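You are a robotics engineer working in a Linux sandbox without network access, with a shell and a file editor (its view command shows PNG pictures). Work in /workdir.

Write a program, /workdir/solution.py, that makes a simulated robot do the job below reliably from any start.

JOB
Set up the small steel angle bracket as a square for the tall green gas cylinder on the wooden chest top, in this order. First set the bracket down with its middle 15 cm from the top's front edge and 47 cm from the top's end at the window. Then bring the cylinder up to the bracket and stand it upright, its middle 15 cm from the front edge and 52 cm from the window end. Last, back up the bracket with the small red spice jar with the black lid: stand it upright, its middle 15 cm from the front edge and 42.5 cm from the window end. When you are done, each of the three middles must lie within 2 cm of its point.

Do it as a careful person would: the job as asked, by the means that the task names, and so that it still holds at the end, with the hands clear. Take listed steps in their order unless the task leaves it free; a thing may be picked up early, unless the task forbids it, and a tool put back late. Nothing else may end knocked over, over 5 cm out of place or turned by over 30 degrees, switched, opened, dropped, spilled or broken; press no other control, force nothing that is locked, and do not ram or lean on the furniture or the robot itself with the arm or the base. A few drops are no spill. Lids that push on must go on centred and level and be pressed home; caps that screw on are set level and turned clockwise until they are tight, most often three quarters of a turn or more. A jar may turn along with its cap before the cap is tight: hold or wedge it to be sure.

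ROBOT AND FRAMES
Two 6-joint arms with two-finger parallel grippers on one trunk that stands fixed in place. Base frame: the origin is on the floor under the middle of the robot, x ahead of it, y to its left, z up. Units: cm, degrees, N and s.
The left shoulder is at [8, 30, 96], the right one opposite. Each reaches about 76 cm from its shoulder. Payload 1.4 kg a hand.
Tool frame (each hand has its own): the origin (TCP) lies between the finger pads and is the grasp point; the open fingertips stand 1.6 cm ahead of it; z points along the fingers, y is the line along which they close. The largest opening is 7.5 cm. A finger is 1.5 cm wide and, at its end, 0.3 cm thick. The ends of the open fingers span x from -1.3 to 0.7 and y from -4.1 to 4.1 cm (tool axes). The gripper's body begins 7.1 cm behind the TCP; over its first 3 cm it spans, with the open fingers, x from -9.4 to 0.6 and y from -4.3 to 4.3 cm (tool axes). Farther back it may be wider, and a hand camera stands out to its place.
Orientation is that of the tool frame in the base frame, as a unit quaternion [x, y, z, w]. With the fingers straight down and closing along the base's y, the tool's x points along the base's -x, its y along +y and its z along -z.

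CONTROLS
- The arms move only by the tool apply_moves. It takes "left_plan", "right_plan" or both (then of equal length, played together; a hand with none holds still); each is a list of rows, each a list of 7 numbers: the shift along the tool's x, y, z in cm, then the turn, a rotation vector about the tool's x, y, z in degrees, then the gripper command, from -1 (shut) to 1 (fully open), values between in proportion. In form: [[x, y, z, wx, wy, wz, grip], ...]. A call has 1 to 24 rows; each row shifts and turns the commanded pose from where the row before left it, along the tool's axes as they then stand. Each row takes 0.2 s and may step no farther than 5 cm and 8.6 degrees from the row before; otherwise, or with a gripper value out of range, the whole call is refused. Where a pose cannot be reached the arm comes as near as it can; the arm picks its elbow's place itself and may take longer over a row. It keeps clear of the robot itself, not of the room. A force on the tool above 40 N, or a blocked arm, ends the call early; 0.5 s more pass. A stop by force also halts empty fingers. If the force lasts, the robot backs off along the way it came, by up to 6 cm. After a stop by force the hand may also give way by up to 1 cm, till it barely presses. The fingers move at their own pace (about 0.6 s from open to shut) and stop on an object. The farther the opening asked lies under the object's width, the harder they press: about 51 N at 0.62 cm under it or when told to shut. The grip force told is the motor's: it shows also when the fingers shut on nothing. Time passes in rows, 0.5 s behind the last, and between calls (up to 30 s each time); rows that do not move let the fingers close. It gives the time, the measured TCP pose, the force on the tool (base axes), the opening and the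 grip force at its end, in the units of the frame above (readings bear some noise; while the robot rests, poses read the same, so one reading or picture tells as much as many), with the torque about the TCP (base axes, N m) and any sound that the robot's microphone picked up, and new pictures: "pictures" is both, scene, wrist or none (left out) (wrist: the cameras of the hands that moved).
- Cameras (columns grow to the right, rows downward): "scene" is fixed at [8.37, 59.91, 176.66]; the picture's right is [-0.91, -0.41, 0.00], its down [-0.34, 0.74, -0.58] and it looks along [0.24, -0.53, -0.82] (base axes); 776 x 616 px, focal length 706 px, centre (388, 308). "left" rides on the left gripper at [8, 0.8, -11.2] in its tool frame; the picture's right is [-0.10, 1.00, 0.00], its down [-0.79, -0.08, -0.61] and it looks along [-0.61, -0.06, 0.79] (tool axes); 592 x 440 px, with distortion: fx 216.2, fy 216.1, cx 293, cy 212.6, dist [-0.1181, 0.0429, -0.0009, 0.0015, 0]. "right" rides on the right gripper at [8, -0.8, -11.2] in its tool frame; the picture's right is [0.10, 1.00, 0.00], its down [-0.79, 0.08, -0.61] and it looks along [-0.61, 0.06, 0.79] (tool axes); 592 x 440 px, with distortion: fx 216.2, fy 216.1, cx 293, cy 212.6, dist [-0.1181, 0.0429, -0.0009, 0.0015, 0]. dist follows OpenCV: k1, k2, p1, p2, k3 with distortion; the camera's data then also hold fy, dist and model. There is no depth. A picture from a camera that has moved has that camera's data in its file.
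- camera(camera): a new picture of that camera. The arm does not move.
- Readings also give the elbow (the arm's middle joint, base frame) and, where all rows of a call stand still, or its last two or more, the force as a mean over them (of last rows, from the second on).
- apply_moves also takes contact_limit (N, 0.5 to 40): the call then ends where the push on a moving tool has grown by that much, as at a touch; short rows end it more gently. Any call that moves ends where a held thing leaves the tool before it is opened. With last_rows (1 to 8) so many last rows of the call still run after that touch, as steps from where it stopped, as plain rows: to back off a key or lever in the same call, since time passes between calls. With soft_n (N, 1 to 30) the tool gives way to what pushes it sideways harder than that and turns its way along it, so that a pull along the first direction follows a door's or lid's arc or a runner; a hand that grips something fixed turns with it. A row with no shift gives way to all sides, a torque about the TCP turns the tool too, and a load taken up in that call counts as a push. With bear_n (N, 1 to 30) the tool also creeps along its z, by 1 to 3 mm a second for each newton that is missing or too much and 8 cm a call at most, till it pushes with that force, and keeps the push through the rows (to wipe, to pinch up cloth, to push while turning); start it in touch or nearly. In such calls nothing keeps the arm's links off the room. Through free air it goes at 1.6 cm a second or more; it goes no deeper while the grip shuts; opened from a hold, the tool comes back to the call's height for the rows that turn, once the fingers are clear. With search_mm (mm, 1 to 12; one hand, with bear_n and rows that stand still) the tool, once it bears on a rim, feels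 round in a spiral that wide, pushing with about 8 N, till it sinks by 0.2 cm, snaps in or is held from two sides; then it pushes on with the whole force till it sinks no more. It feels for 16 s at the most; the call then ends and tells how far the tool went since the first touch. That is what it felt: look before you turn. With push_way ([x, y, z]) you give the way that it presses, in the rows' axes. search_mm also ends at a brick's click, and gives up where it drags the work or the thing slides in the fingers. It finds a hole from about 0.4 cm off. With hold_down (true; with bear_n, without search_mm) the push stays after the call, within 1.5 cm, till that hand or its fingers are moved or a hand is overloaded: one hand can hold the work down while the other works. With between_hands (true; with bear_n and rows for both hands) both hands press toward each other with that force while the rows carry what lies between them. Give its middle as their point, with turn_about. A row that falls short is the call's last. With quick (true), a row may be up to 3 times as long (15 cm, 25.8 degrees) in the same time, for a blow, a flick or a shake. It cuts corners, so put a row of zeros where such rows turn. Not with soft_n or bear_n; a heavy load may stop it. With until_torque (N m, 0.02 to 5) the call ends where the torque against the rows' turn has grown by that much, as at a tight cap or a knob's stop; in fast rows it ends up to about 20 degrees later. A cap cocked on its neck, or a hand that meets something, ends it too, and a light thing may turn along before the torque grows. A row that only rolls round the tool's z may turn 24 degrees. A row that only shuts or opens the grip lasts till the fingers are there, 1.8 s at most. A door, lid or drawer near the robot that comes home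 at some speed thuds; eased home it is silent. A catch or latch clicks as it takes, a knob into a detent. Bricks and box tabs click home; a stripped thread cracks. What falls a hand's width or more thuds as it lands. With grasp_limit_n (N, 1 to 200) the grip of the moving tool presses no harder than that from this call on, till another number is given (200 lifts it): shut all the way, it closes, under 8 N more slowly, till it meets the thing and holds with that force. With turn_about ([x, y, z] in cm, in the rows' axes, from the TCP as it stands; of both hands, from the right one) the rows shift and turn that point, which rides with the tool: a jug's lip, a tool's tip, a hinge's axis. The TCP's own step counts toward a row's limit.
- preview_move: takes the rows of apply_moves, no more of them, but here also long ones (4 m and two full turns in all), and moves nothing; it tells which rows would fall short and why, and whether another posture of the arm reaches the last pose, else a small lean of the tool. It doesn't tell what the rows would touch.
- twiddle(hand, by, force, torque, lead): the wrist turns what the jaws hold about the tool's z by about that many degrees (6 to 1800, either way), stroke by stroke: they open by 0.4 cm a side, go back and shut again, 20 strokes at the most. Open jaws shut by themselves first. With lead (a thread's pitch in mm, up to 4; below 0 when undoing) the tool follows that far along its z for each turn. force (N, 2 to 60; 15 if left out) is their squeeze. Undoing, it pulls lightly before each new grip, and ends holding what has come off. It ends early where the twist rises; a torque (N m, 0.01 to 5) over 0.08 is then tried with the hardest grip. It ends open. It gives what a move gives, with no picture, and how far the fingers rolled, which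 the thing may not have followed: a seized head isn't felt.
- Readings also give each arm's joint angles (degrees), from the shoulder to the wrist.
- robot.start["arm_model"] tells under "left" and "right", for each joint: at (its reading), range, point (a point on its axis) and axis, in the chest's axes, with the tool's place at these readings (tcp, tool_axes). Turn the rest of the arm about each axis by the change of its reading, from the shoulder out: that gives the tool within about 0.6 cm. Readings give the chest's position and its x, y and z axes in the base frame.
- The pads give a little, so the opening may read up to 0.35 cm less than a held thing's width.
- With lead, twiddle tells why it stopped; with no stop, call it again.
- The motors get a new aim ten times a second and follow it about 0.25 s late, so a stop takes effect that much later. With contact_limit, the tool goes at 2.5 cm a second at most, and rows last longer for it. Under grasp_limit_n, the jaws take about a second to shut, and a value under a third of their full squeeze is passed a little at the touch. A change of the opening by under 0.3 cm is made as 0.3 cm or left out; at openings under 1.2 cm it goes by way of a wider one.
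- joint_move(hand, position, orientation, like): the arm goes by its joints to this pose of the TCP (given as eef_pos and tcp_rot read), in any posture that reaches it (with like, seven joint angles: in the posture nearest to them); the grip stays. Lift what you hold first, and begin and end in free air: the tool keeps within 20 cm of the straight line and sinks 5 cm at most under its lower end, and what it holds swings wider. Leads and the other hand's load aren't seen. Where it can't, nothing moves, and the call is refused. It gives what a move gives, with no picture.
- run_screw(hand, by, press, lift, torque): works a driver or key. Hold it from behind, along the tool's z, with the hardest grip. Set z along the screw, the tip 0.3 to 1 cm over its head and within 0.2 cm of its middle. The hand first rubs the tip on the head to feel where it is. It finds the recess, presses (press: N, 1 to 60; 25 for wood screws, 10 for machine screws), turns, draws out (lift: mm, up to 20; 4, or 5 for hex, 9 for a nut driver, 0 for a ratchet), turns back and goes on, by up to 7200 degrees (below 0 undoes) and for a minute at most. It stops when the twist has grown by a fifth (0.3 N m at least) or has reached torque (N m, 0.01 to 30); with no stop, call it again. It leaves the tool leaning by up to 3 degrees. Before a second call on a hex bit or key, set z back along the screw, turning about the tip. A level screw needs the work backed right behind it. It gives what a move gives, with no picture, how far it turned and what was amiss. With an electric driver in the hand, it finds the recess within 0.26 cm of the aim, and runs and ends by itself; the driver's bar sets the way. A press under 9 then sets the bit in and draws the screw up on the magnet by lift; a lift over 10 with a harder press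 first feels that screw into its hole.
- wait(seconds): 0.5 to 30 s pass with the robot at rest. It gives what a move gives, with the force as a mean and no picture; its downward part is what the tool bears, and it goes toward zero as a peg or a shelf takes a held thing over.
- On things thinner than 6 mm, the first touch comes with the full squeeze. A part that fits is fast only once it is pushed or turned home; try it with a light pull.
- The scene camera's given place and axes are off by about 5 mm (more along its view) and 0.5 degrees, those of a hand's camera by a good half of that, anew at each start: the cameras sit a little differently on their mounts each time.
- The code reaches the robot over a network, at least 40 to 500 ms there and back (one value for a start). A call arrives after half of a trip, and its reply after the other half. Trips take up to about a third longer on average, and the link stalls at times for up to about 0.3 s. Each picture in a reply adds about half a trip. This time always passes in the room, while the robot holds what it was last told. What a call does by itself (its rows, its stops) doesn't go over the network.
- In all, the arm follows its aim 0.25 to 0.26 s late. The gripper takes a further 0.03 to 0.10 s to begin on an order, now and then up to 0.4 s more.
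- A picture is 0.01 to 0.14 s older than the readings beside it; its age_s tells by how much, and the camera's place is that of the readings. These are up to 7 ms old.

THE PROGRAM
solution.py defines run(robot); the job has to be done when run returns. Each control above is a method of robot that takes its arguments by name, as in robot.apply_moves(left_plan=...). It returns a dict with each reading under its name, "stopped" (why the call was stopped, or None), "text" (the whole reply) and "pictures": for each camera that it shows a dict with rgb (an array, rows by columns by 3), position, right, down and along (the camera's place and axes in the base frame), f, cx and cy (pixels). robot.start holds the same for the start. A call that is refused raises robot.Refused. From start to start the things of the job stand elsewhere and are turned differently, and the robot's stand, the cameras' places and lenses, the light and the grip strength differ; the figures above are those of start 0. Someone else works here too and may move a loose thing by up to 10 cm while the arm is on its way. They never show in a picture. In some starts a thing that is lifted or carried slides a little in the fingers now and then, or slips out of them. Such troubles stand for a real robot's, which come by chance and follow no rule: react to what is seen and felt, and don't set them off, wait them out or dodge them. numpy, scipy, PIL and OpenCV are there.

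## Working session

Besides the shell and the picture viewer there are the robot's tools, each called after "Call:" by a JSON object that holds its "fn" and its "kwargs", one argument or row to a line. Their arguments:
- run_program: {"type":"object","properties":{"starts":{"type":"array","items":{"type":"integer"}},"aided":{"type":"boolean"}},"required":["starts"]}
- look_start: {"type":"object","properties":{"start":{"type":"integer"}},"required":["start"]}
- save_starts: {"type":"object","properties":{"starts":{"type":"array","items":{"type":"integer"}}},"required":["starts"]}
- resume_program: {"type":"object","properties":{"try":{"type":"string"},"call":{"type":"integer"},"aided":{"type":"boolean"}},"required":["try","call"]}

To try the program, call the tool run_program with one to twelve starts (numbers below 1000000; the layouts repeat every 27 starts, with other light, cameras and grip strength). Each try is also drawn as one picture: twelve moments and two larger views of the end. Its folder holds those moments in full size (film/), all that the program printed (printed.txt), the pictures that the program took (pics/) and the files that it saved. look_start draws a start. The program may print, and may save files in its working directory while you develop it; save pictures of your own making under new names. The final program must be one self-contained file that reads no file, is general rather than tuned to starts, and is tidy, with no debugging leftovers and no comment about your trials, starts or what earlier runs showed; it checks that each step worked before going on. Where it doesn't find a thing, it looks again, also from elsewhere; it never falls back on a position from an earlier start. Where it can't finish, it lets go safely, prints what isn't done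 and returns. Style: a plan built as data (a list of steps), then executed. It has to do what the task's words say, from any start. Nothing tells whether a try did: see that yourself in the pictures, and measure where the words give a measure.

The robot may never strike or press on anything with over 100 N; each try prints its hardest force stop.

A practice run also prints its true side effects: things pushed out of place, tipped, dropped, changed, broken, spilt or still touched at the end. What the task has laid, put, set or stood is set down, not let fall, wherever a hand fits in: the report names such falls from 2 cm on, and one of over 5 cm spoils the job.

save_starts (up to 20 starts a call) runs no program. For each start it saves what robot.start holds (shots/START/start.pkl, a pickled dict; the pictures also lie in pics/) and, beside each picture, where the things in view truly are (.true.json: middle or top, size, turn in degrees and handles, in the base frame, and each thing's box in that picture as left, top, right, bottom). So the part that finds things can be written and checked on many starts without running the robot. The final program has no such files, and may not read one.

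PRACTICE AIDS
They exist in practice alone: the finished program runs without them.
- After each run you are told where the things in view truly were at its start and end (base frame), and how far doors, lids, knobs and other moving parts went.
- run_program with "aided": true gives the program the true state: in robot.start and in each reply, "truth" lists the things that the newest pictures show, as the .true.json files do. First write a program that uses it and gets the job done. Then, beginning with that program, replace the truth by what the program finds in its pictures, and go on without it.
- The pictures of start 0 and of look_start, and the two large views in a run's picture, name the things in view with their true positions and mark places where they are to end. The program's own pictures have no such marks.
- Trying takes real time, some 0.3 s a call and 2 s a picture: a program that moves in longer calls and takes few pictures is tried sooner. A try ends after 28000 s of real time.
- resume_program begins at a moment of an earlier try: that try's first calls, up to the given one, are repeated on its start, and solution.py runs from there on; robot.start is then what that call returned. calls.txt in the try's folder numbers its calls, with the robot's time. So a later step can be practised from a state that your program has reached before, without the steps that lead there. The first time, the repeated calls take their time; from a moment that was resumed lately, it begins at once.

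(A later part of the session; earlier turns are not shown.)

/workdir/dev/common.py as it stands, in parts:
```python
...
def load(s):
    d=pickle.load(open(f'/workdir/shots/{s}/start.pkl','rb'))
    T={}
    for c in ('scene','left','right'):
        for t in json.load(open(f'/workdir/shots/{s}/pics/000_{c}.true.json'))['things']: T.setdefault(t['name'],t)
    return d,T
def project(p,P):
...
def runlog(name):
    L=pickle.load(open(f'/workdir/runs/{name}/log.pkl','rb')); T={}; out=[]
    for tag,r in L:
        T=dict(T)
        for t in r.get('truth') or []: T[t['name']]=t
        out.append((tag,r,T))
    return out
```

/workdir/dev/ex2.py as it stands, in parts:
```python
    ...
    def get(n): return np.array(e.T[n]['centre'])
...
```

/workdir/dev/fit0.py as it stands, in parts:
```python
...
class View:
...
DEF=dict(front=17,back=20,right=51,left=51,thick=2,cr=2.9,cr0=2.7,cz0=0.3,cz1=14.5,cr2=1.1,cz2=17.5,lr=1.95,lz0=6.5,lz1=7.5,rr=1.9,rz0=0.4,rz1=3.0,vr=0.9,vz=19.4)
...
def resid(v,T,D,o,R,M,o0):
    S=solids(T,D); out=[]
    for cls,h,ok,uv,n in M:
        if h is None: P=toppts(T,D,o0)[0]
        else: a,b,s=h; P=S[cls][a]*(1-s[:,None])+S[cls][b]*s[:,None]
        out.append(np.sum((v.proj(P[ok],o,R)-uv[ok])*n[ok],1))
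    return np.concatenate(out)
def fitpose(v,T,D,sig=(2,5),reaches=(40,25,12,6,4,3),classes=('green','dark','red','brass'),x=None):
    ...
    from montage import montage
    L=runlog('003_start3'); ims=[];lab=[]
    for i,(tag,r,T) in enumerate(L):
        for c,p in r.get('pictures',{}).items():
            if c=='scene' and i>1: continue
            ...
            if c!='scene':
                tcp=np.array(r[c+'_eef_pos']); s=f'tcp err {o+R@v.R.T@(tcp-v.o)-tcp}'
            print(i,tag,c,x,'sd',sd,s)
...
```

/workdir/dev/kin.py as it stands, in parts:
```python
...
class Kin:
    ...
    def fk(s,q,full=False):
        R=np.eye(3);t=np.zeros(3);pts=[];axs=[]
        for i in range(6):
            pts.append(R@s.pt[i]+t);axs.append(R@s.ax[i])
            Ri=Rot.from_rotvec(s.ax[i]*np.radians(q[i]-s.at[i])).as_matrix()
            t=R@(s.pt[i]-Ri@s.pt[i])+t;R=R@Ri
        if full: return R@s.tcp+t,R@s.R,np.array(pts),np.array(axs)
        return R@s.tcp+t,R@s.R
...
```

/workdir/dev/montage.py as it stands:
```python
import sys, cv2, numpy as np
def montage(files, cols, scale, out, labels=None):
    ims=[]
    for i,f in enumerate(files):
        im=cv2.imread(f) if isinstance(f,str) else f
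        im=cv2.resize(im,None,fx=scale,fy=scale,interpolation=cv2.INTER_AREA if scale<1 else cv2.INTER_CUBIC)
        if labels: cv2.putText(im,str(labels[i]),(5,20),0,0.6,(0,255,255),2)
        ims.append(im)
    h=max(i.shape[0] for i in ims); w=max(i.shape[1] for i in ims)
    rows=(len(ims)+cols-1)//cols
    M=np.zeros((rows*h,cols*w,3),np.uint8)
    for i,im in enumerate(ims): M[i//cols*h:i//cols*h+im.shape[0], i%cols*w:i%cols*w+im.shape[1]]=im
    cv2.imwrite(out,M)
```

View /tmp/m1.png

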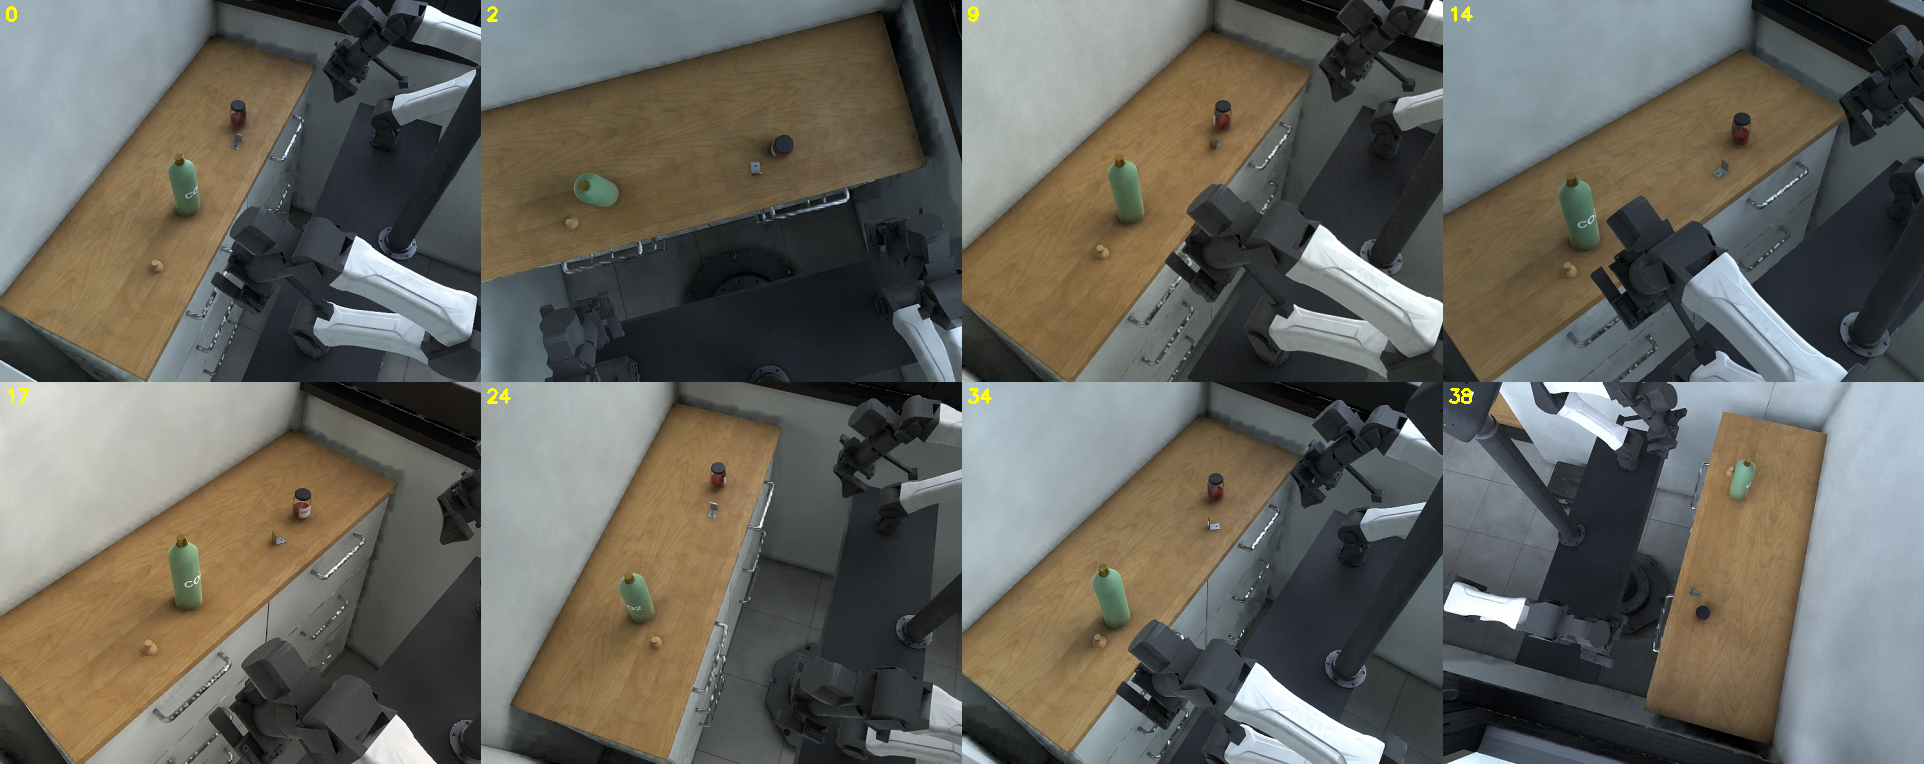

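View /tmp/m2.png

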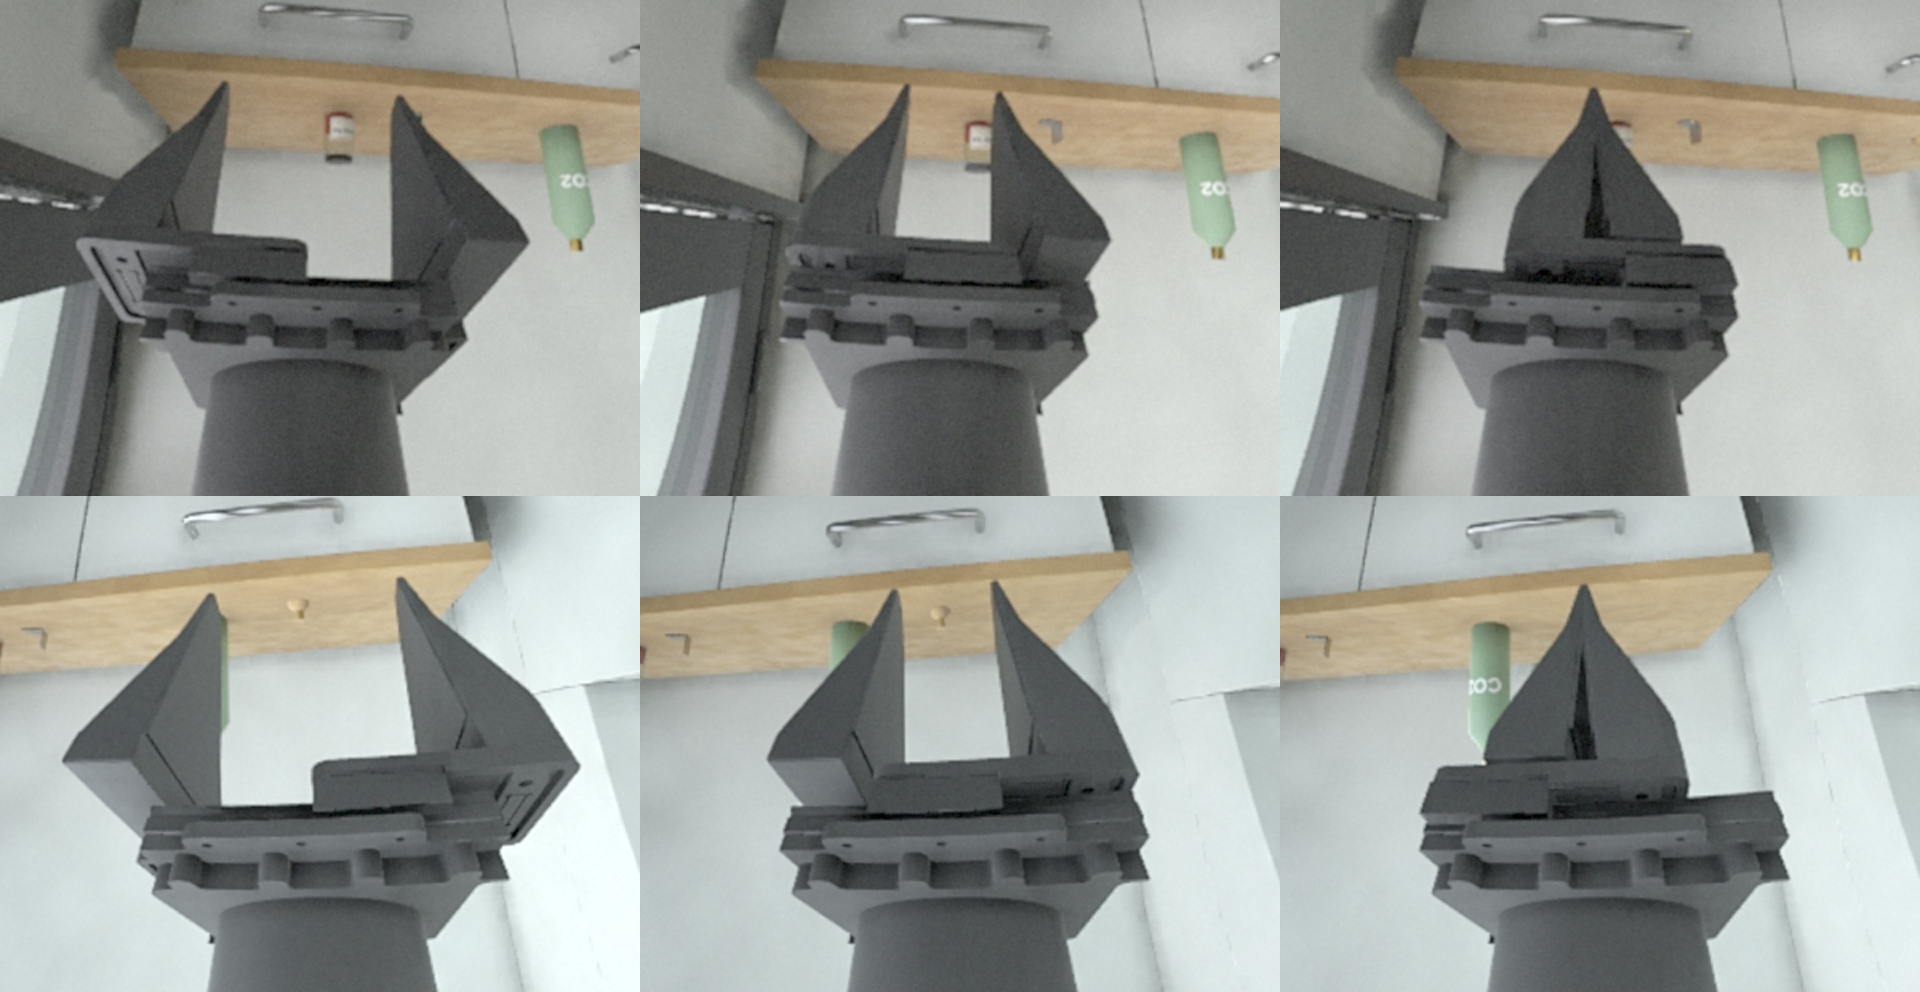

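```bash
cd /workdir/dev; cat > fitdims.py <<'E'
from fit0 import *
from kin import *
import glob,time
runs=['003_start3']+[f'004_start{s}' for s in (0,2,9,14,17,24,34,38)]
items=[]
for n in runs:
    L=runlog(n)
    for i,(tag,r,T) in enumerate(L):
        for c,p in r.get('pictures',{}).items():
            if c=='scene' and i!=2: continue
            if tag in('half','shut'): continue
            items.append(dict(run=n,i=i,tag=tag,c=c,r={k:v for k,v in r.items() if k!='pictures'},T=T,p=p,x=None))
D=dict(DEF); keys=list(D)
for rnd in range(3):
    H=np.zeros((len(keys),)*2); g=np.zeros(len(keys))
    for it in items:
        v=View(it['p']); sc=it['c']=='scene'
        sig=(0.5,0.5) if sc else (1.5,4)
        x,(o,R),M,sd=fitpose(v,it['T'],D,sig=sig,x=it['x'],reaches=(40,25,12,6,4,3) if it['x'] is None else (3,))
        it['x']=x; it['sd']=sd; it['vo']=v.o; it['vR']=v.R
        def f(z):
            DD=dict(zip(keys,z[6:])); return resid(v,it['T'],DD,v.o+z[:3],Rot.from_rotvec(np.radians(z[3:6])).as_matrix()@v.R,M,o)
        z=np.r_[x,[D[k] for k in keys]]; r0=f(z); Jm=np.stack([(f(z+1e-3*e)-r0)/1e-3 for e in np.eye(len(z))],1)
        w=0.25/(0.49+r0**2); A=Jm.T@(Jm*w[:,None]); b=Jm.T@(w*r0)
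        pr=1/np.repeat(sig,3)**2; A[:6,:6]+=np.diag(pr); b[:6]+=pr*x
        K=A[6:,:6]@np.linalg.inv(A[:6,:6]); H+=A[6:,6:]-K@A[:6,6:]; g+=b[6:]-K@b[:6]
    d=-np.linalg.solve(H+np.eye(len(keys)),g)*1.3
    for k,e in zip(keys,d): D[k]+=e
    print({k:round(float(v),2) for k,v in D.items()})
for it in items: del it['p']
pickle.dump((D,items),open('fitdims.pkl','wb'))
E
time python3 fitdims.py
```

```text
{'front': 16.96, 'back': 19.9, 'right': 50.89, 'left': 50.89, 'thick': 2.34, 'cr': 2.84, 'cr0': 2.63, 'cz0': 0.36, 'cz1': 14.76, 'cr2': 1.12, 'cz2': 17.56, 'lr': 1.91, 'lz0': 6.71, 'lz1': 7.4, 'rr': 1.92, 'rz0': 0.65, 'rz1': 3.05, 'vr': 0.84, 'vz': 19.37}
{'front': 16.96, 'back': 19.89, 'right': 50.89, 'left': 50.89, 'thick': 2.36, 'cr': 2.83, 'cr0': 2.62, 'cz0': 0.39, 'cz1': 14.95, 'cr2': 1.07, 'cz2': 17.58, 'lr': 1.91, 'lz0': 6.73, 'lz1': 7.4, 'rr': 1.93, 'rz0': 0.62, 'rz1': 3.04, 'vr': 0.83, 'vz': 19.36}
{'front': 16.96, 'back': 19.89, 'right': 50.88, 'left': 50.89, 'thick': 2.36, 'cr': 2.83, 'cr0': 2.63, 'cz0': 0.4, 'cz1': 15.03, 'cr2': 1.03, 'cz2': 17.59, 'lr': 1.91, 'lz0': 6.72, 'lz1': 7.4, 'rr': 1.93, 'rz0': 0.62, 'rz1': 3.03, 'vr': 0.83, 'vz': 19.36}
real	0m44.508s
user	0m44.248s
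sys	0m0.398s
```

```bash
cd /workdir/dev; cat > errmodel.py <<'E'
from fit0 import *
from kin import *
D,items=pickle.load(open('fitdims.pkl','rb'))
runs=sorted({it['run'] for it in items})
print('scene errors'); 
for it in items:
    if it['c']=='scene': print(it['run'],it['x'],it['sd'])
for n in runs:
    m=runlog(n)[0][1]['arm_model']
    for h in ('left','right'):
        K=Kin(m[h]); A=[];B=[];tags=[];fke=[]
        for it in items:
            if it['run']!=n or it['c']!=h: continue
            q=np.array(it['r'][h+' _joint angles'.replace(' _','_')])[J]
            p,R,pts,axs=K.fk(q,True); tcp=np.array(it['r'][h+'_eef_pos']); fke.append(p-tcp)
            x=it['x']; dR=Rot.from_rotvec(np.radians(x[3:])).as_matrix()
            e=it['vo']+x[:3]+dR@(tcp-it['vo'])-tcp
            Jm=np.r_[np.cross(axs,p-pts).T*np.pi/180,axs.T]
            A.append(np.c_[Jm,np.r_[R,np.zeros((3,3))]]);B.append(np.r_[e,x[3:]]);tags.append(it['tag'])
        A=np.array(A);B=np.array(B); W=np.r_[[1/0.15]*3,[1/0.3]*3]
        AA=np.r_[(A*W[None,:,None]).reshape(-1,9),np.diag([1/2.]*6+[1/0.3]*3)]; BB=np.r_[(B*W).ravel(),np.zeros(9)]
        s=np.linalg.lstsq(AA,BB,rcond=None)[0]; res=B-A@s
        print(n,h,'dq',s[:6],'mount',s[6:],'rms',np.sqrt((res**2).mean(0)),'maxTCP',np.abs(B[:,:3]).max(0),'fk',np.abs(fke).max().round(2))
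        if n in('004_start17',):
            for t,b,r in zip(tags,B,res): print('    ',t.ljust(12),b,r)
E
python3 errmodel.py
```

```text
scene errors
003_start3 [-0.15  0.43 -0.62  0.3   0.28 -0.01] [0.26 0.19 0.06 0.09 0.13 0.04]
004_start0 [-0.29  0.64  0.83  0.01 -0.24  0.12] [0.16 0.12 0.18 0.07 0.11 0.05]
004_start2 [-0.13  0.06  0.23  0.13  0.11  0.17] [0.21 0.24 0.11 0.11 0.11 0.04]
004_start9 [ 0.52 -0.21 -0.63  0.38  0.28 -0.13] [0.14 0.11 0.17 0.06 0.1  0.05]
004_start14 [-0.63  0.04  0.7  -0.6   0.2  -0.72] [0.13 0.12 0.18 0.06 0.09 0.06]
004_start17 [-0.36  0.17  0.26 -0.13  0.2   0.22] [0.12 0.11 0.17 0.06 0.09 0.05]
004_start24 [-0.33 -0.08  0.32 -0.01  0.64 -0.2 ] [0.2  0.13 0.16 0.07 0.12 0.05]
004_start34 [-0.22 -0.17  0.14 -0.19  0.32  0.05] [0.15 0.12 0.18 0.07 0.1  0.05]
004_start38 [ 0.17 -0.63  0.56 -0.26 -0.11  0.13] [0.28 0.21 0.13 0.1  0.14 0.05]
003_start3 left dq [-0.21  3.74 -2.22  2.58  1.63 -0.52] mount [ 0.02 -0.21 -0.01] rms [0.19 0.24 0.36 0.15 0.32 0.13] maxTCP [0.87 0.57 1.9 ] fk 0.06
003_start3 right dq [-0.52  0.56 -0.15  1.33 -0.54 -3.03] mount [-0.09  0.1  -0.45] rms [0.11 0.11 0.17 0.14 0.15 0.1 ] maxTCP [0.58 0.61 0.6 ] fk 0.05
004_start0 left dq [ 0.22 -1.54  0.75 -1.54  0.89 -1.06] mount [ 0.27 -0.06 -0.37] rms [0.16 0.13 0.31 0.2  0.34 0.18] maxTCP [0.48 0.4  0.76] fk 0.04
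004_start0 right dq [-0.48  0.41  0.31  0.09  0.16 -3.12] mount [-0.04  0.43  0.02] rms [0.08 0.11 0.07 0.23 0.34 0.08] maxTCP [0.07 0.31 0.54] fk 0.04
004_start14 left dq [ 0.09  0.85 -0.03  0.73 -0.23 -0.14] mount [ 0.08  0.15 -0.02] rms [0.16 0.1  0.2  0.24 0.22 0.26] maxTCP [0.37 0.2  0.75] fk 0.05
004_start14 right dq [-0.37  0.71  0.16  0.61  0.64 -1.7 ] mount [-0.46  0.88  0.4 ] rms [0.11 0.18 0.16 0.37 0.4  0.16] maxTCP [0.79 0.79 0.83] fk 0.06
004_start17 left dq [ 0.89 -1.23  1.01 -3.87  1.76  1.21] mount [ 0.38  0.12 -0.6 ] rms [0.32 0.21 0.58 0.29 0.38 0.17] maxTCP [0.5  0.55 1.52] fk 0.04
     start        [ 0.34  0.27 -0.49  1.46 -4.08  0.46] [-0.51  0.24 -1.09 -0.35 -0.01  0.17]
     park         [ 0.36  0.55  0.72  0.64 -4.64  0.94] [-0.22  0.23  0.12 -0.26 -0.55 -0.11]
     cyl60_12     [-0.25 -0.05  1.38 -0.84 -3.6   1.54] [-0.17 -0.06  0.15  0.36  0.23  0.3 ]
     cyl65_8      [-0.5  -0.25  1.52 -0.87 -3.38  1.36] [-0.33 -0.3   0.22  0.33  0.31  0.14]
     park2        [-0.08  0.27  1.5  -0.51 -4.58  1.25] [-0.28  0.11  0.61 -0.06 -0.51 -0.  ]
004_start17 right dq [-0.23 -0.9  -0.16 -2.64 -1.36 -0.33] mount [ 1.39 -0.07 -1.07] rms [0.26 0.3  0.36 0.11 0.48 0.2 ] maxTCP [1.13 0.46 1.4 ] fk 0.05
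     start        [-0.62  0.46  1.05  1.46 -3.72 -0.33] [-0.55  0.28 -0.36  0.12 -0.03 -0.42]
     park         [-0.7   0.08  1.38  1.05 -4.64  0.71] [ 0.02 -0.15  0.5   0.08 -0.94 -0.05]
     br25_35_12   [-0.78 -0.31  1.2   2.06 -3.31  0.59] [-0.09 -0.05 -0.09 -0.06 -0.13 -0.21]
     br-10_35_9   [-0.96  0.3   1.01  2.47 -2.47  0.63] [-0.05 -0.58 -0.14 -0.14  0.17 -0.09]
     br50_30_9    [-0.45 -0.38  1.07  2.1  -3.51  0.76] [-0.33  0.51 -0.3   0.03 -0.17  0.11]
     goal         [-0.73 -0.34  1.1   2.25 -2.74  1.17] [ 0.02 -0.07 -0.32 -0.1   0.23  0.28]
     jar          [-1.13 -0.24  1.39  0.79 -3.81  1.09] [-0.32 -0.02  0.3  -0.22 -0.17  0.07]
     park2        [-0.85  0.1   1.4   0.84 -4.61  0.83] [-0.08 -0.12  0.58 -0.01 -0.91 -0.02]
004_start2 left dq [ 0.85  0.3   0.18  0.16  2.07 -0.41] mount [ 0.07  0.08 -0.07] rms [0.09 0.1  0.13 0.23 0.32 0.27] maxTCP [0.22 0.61 0.58] fk 0.04
004_start2 right dq [-0.33  0.16  0.12  0.24  0.23 -1.68] mount [-0.04  0.31 -0.39] rms [0.07 0.15 0.08 0.24 0.35 0.15] maxTCP [0.39 0.38 0.45] fk 0.04
004_start24 left dq [-0.18 -0.7   0.73 -2.66 -1.23 -2.05] mount [ 0.11 -0.05 -0.39] rms [0.16 0.11 0.32 0.23 0.41 0.16] maxTCP [0.52 0.23 1.12] fk 0.05
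004_start24 right dq [-0.8   1.03  0.37  1.96 -0.81 -1.73] mount [-0.95 -0.01  0.46] rms [0.28 0.42 0.22 0.25 0.44 0.12] maxTCP [0.54 1.38 1.34] fk 0.06
004_start34 left dq [-0.78 -1.    0.95 -1.15 -1.72  2.24] mount [ 0.11  0.27 -0.41] rms [0.12 0.14 0.15 0.14 0.35 0.08] maxTCP [0.64 0.15 0.27] fk 0.03
004_start34 right dq [ 0.09  0.05 -0.21  0.16  0.06 -2.66] mount [ 0.24  0.34 -0.02] rms [0.05 0.17 0.08 0.16 0.32 0.15] maxTCP [0.29 0.52 0.15] fk 0.04
004_start38 left dq [ 0.23 -1.29  0.43 -1.66  1.29 -0.82] mount [ 0.11 -0.05 -0.19] rms [0.11 0.09 0.27 0.16 0.35 0.27] maxTCP [0.28 0.5  0.9 ] fk 0.05
004_start38 right dq [-0.43 -0.03  0.64 -1.22 -0.74  0.57] mount [ 0.05  0.07 -0.09] rms [0.1  0.12 0.12 0.25 0.41 0.2 ] maxTCP [0.26 0.29 0.29] fk 0.05
004_start9 left dq [ 0.05 -2.46  1.32 -2.32 -1.04  0.28] mount [-0.   -0.02 -0.42] rms [0.21 0.16 0.48 0.15 0.4  0.37] maxTCP [0.66 0.37 1.35] fk 0.04
004_start9 right dq [-0.13  1.03  0.26  2.03  3.27 -1.63] mount [-0.92  0.51  0.49] rms [0.24 0.2  0.3  0.37 0.34 0.16] maxTCP [0.99 1.17 1.14] fk 0.04
```

```bash
cd /workdir/dev; sed -i 's/A.append(np.c_\[Jm,np.r_\[R,np.zeros((3,3))\]\])/A.append(np.c_[Jm,np.r_[R,np.zeros((3,3))],np.eye(6)[:,:3]])/; s/reshape(-1,9),np.diag(\[1\/2.\]\*6+\[1\/0.3\]\*3)/reshape(-1,12),np.diag([1\/2.]*6+[1\/0.3]*3+[1\/2.]*3)/; s/np.zeros(9)/np.zeros(12)/' errmodel.py; python3 errmodel.py | tail -n +11 | cut -c1-170 | sed 's/maxTCP.*//'
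```

```text
003_start3 left dq [ 0.29  0.44 -0.11  3.68  1.89 -0.19] mount [-0.08 -0.09 -0.16  1.46 -0.04 -0.35] rms [0.06 0.1  0.07 0.16 0.28 0.1 ] 
003_start3 right dq [-0.26 -0.35  0.28  1.81 -0.44 -2.8 ] mount [ 0.13  0.16 -0.58  0.73 -0.07 -0.2 ] rms [0.06 0.06 0.04 0.13 0.15 0.1 ] 
004_start0 left dq [-0.1  -0.19 -0.18 -1.98  0.69 -1.27] mount [ 0.09 -0.04 -0.12 -0.92  0.09 -0.1 ] rms [0.02 0.05 0.05 0.13 0.35 0.18] 
004_start0 right dq [-0.38  0.07  0.49  0.27  0.23 -3.04] mount [ 0.04  0.23 -0.15  0.28  0.27 -0.14] rms [0.05 0.08 0.04 0.22 0.35 0.09] 
004_start14 left dq [-0.12 -0.19  0.01  1.77 -0.35 -0.29] mount [ 0.13  0.03 -0.19  0.65  0.1  -0.27] rms [0.05 0.08 0.05 0.17 0.25 0.27] 
004_start14 right dq [ 0.05  0.09  0.43  1.04  0.87 -1.35] mount [-0.18  0.57  0.07  0.73  0.36 -0.23] rms [0.09 0.12 0.08 0.34 0.4  0.16] 
004_start17 left dq [ 0.54  0.28 -0.2  -4.22  1.54  0.98] mount [-0.15 -0.09  0.08 -1.62  0.34  0.05] rms [0.06 0.08 0.05 0.21 0.38 0.14] 
     start        [ 0.34  0.27 -0.49  1.46 -4.08  0.46] [-0.02 -0.04 -0.   -0.12  0.05  0.05]
     park         [ 0.36  0.55  0.72  0.64 -4.64  0.94] [ 0.06  0.06 -0.02 -0.19 -0.5  -0.15]
     cyl60_12     [-0.25 -0.05  1.38 -0.84 -3.6   1.54] [ 0.02  0.09 -0.06  0.3   0.31  0.26]
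     cyl65_8      [-0.5  -0.25  1.52 -0.87 -3.38  1.36] [-0.1  -0.14  0.01  0.25  0.43  0.09]
     park2        [-0.08  0.27  1.5  -0.51 -4.58  1.25] [ 0.04  0.04  0.08 -0.11 -0.45 -0.04]
004_start17 right dq [-0.91  0.03  0.15 -3.99 -1.7  -0.89] mount [ 0.69  0.01 -0.47 -1.52 -0.03  0.69] rms [0.05 0.26 0.15 0.12 0.42 0.18] 
     start        [-0.62  0.46  1.05  1.46 -3.72 -0.33] [ 0.    0.59  0.28 -0.23  0.1  -0.29]
     park         [-0.7   0.08  1.38  1.05 -4.64  0.71] [ 0.09 -0.08  0.14  0.08 -0.81 -0.02]
     br25_35_12   [-0.78 -0.31  1.2   2.06 -3.31  0.59] [-0.   -0.22 -0.07 -0.09  0.03 -0.19]
     br-10_35_9   [-0.96  0.3   1.01  2.47 -2.47  0.63] [-0.04 -0.27 -0.06 -0.14  0.1  -0.04]
     br50_30_9    [-0.45 -0.38  1.07  2.1  -3.51  0.76] [-0.    0.11 -0.12 -0.11  0.07  0.16]
     goal         [-0.73 -0.34  1.1   2.25 -2.74  1.17] [ 0.04 -0.17 -0.21 -0.08  0.39  0.32]
     jar          [-1.13 -0.24  1.39  0.79 -3.81  1.09] [-0.1   0.1  -0.04 -0.04  0.04  0.13]
     park2        [-0.85  0.1   1.4   0.84 -4.61  0.83] [ 0.01 -0.05  0.09  0.05 -0.78  0.01]
004_start2 left dq [ 0.76 -0.34  0.35  0.65  2.01 -0.47] mount [ 0.11  0.02 -0.16  0.39  0.05 -0.08] rms [0.03 0.09 0.05 0.21 0.33 0.27] 
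004_start2 right dq [-0.32  0.02  0.34  0.16  0.25 -1.67] mount [ 0.    0.17 -0.45  0.1   0.19  0.02] rms [0.07 0.13 0.08 0.23 0.36 0.15] 
004_start24 left dq [-0.34  0.1  -0.06 -2.69 -1.34 -2.16] mount [-0.23 -0.14 -0.02 -0.89  0.14 -0.04] rms [0.06 0.08 0.04 0.19 0.42 0.15] 
004_start24 right dq [-0.39  0.43 -0.5   3.47 -0.61 -1.4 ] mount [-0.67  0.06 -0.01  0.9  -0.14 -0.9 ] rms [0.1  0.45 0.05 0.26 0.41 0.11] 
004_start34 left dq [-0.73 -0.33 -0.17 -0.7  -1.71  2.28] mount [ 0.06 -0.06 -0.22 -0.38  0.41 -0.3 ] rms [0.04 0.08 0.07 0.15 0.35 0.09] 
004_start34 right dq [-0.08  0.02 -0.04  0.03  0.   -2.8 ] mount [ 0.21  0.17 -0.05 -0.06  0.25  0.01] rms [0.03 0.16 0.08 0.15 0.33 0.15] 
004_start38 left dq [ 0.46 -0.21 -0.32 -2.06  1.43 -0.65] mount [-0.01  0.   -0.   -0.72 -0.02 -0.08] rms [0.01 0.1  0.07 0.21 0.33 0.27] 
004_start38 right dq [-0.57  0.23  0.32 -1.2  -0.82  0.46] mount [-0.08  0.22  0.   -0.27 -0.19 -0.05] rms [0.07 0.11 0.09 0.26 0.41 0.19] 
004_start9 left dq [ 0.1  -0.06 -0.31 -3.14 -1.02  0.32] mount [-0.12 -0.09 -0.03 -1.37  0.19 -0.07] rms [0.05 0.11 0.07 0.16 0.39 0.37] 
004_start9 right dq [ 0.79  0.12  0.12  3.25  3.73 -0.86] mount [-0.37  0.19 -0.04  1.33  0.34 -0.52] rms [0.08 0.13 0.1  0.26 0.34 0.15] 
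```

```bash
cd /workdir/dev; cat > grip0.py <<'E'
from fit0 import *
from montage import *
runs=[f'004_start{s}' for s in (0,2,9,14,17,24,34,38)]
def toolview(r,h):
    p=r['pictures'][h]; t=np.array(r[h+'_eef_pos']); R=Rot.from_quat(r[h+'_tcp_rot']).as_matrix()
    return dict(p,position=R.T@(p['position']-t),right=R.T@p['right'],down=R.T@p['down'],along=R.T@p['along'])
if __name__=='__main__':
    for n in runs:
        L=runlog(n)
        for h in ('left','right'):
            p=toolview(L[2][1],h); print(n,h,p['position'],p['along'],p['f'],p['cx'],p['cy'],p['dist'],p['rgb'].shape)
    # rectify onto tool planes x=const
    L=runlog('004_start2'); ims=[]
    for i in (2,3):
        p=toolview(L[i][1],'right')
        Z,Y=np.meshgrid(np.arange(3,-12,-0.02),np.arange(-9,9,0.02),indexing='ij')
        uv=project(p,np.stack([Z*0+0.5,Y,Z],-1)).astype(np.float32)
        im=cv2.remap(p['rgb'][...,::-1],uv[...,0],uv[...,1],2); im=np.uint8(255*(im/255.)**0.6)
        for g in range(0,900,50): cv2.line(im,(g,0),(g,750),(0,200,0) if g==450 else (0,120,120),1)
        for g in range(0,750,50): cv2.line(im,(0,g),(900,g),(0,200,0) if g==150 else (0,120,120),1)
        ims.append(im)
    montage(ims,2,1,'/tmp/m1.png')
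    p=toolview(runlog('004_start17')[2][1],'right')
    def ray(uv):
        K=np.array([[p['f'],0,p['cx']],[0,p['fy'],p['cy']],[0,0,1]]); x,y=cv2.undistortPoints(np.array([[uv]],float)/1.6+[100,130],K,p['dist'])[0,0]
        return p['right']*x+p['down']*y+p['along']
    for nm,a,b,s in (('L apex',(224,83),(267,85),1),('R apex',(400,96),(359,92),-1),('R outer',(528,240),(469,238),-1),('L outer',(78,242),(147,250),1),('rack end',(305,243),(380,250),1),('R inner base',(391,282),(352,275),-1)):
        A=np.c_[ray(a),-ray(b)]; t=np.linalg.lstsq(A,[0,-s*1.85,0],rcond=None)[0]; print(nm,p['position']+t[0]*ray(a))
E
python3 grip0.py; python3 -c "
import cv2,numpy as np
from montage import *
a=cv2.imread('../runs/004_start17/pics/010_scene.png');b=cv2.imread('../runs/004_start24/pics/005_scene.png');c=cv2.imread('../runs/004_start34/pics/013_scene.png');d=cv2.imread('../shots/1/pics/000_scene.png')
montage([np.uint8(255*(i[:330,300:700]/255.)**0.6) for i in (a,b,d)],3,1.6,'/tmp/m2.png')"
```

```text
004_start0 left [  7.98   0.78 -11.15] [-0.61 -0.06  0.79] 216.2 293.0 212.6 [-0.12  0.04 -0.    0.    0.  ] (440, 592, 3)
004_start0 right [  8.02  -0.72 -11.2 ] [-0.61  0.06  0.79] 216.2 293.0 212.6 [-0.12  0.04 -0.    0.    0.  ] (440, 592, 3)
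004_start2 left [  8.01   0.85 -11.18] [-0.61 -0.06  0.79] 216.2 293.0 212.6 [-0.12  0.04 -0.    0.    0.  ] (440, 592, 3)
004_start2 right [  7.96  -0.89 -11.16] [-0.61  0.06  0.79] 216.2 293.0 212.6 [-0.12  0.04 -0.    0.    0.  ] (440, 592, 3)
004_start9 left [  8.04   0.82 -11.18] [-0.61 -0.06  0.79] 216.2 293.0 212.6 [-0.12  0.04 -0.    0.    0.  ] (440, 592, 3)
004_start9 right [  7.92  -0.79 -11.09] [-0.61  0.06  0.79] 216.2 293.0 212.6 [-0.12  0.04 -0.    0.    0.  ] (440, 592, 3)
004_start14 left [  7.92   0.78 -11.15] [-0.61 -0.06  0.79] 216.2 293.0 212.6 [-0.12  0.04 -0.    0.    0.  ] (440, 592, 3)
004_start14 right [  8.1   -0.85 -11.21] [-0.61  0.06  0.79] 216.2 293.0 212.6 [-0.12  0.04 -0.    0.    0.  ] (440, 592, 3)
004_start17 left [  8.03   0.76 -11.14] [-0.61 -0.06  0.79] 216.2 293.0 212.6 [-0.12  0.04 -0.    0.    0.  ] (440, 592, 3)
004_start17 right [  8.05  -0.71 -11.17] [-0.61  0.06  0.79] 216.2 293.0 212.6 [-0.12  0.04 -0.    0.    0.  ] (440, 592, 3)
004_start24 left [  8.05   0.72 -11.16] [-0.61 -0.06  0.79] 216.2 293.0 212.6 [-0.12  0.04 -0.    0.    0.  ] (440, 592, 3)
004_start24 right [  8.    -0.66 -11.15] [-0.61  0.06  0.79] 216.2 293.0 212.6 [-0.12  0.04 -0.    0.    0.  ] (440, 592, 3)
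004_start34 left [  8.04   0.81 -11.21] [-0.61 -0.06  0.79] 216.2 293.0 212.6 [-0.12  0.04 -0.    0.    0.  ] (440, 592, 3)
004_start34 right [  7.93  -0.74 -11.07] [-0.61  0.06  0.79] 216.2 293.0 212.6 [-0.12  0.04 -0.    0.    0.  ] (440, 592, 3)
004_start38 left [  7.95   0.76 -11.14] [-0.61 -0.06  0.79] 216.2 293.0 212.6 [-0.12  0.04 -0.    0.    0.  ] (440, 592, 3)
004_start38 right [  8.05  -0.7  -11.2 ] [-0.61  0.06  0.79] 216.2 293.0 212.6 [-0.12  0.04 -0.    0.    0.  ] (440, 592, 3)
L apex [ 0.41 -3.62  1.74]
R apex [0.47 4.08 1.81]
R outer [ 0.42  6.41 -5.56]
L outer [ 0.06 -5.97 -6.23]
rack end [ 0.93 -0.1  -6.3 ]
R inner base [-6.34  4.47 -3.2 ]
```

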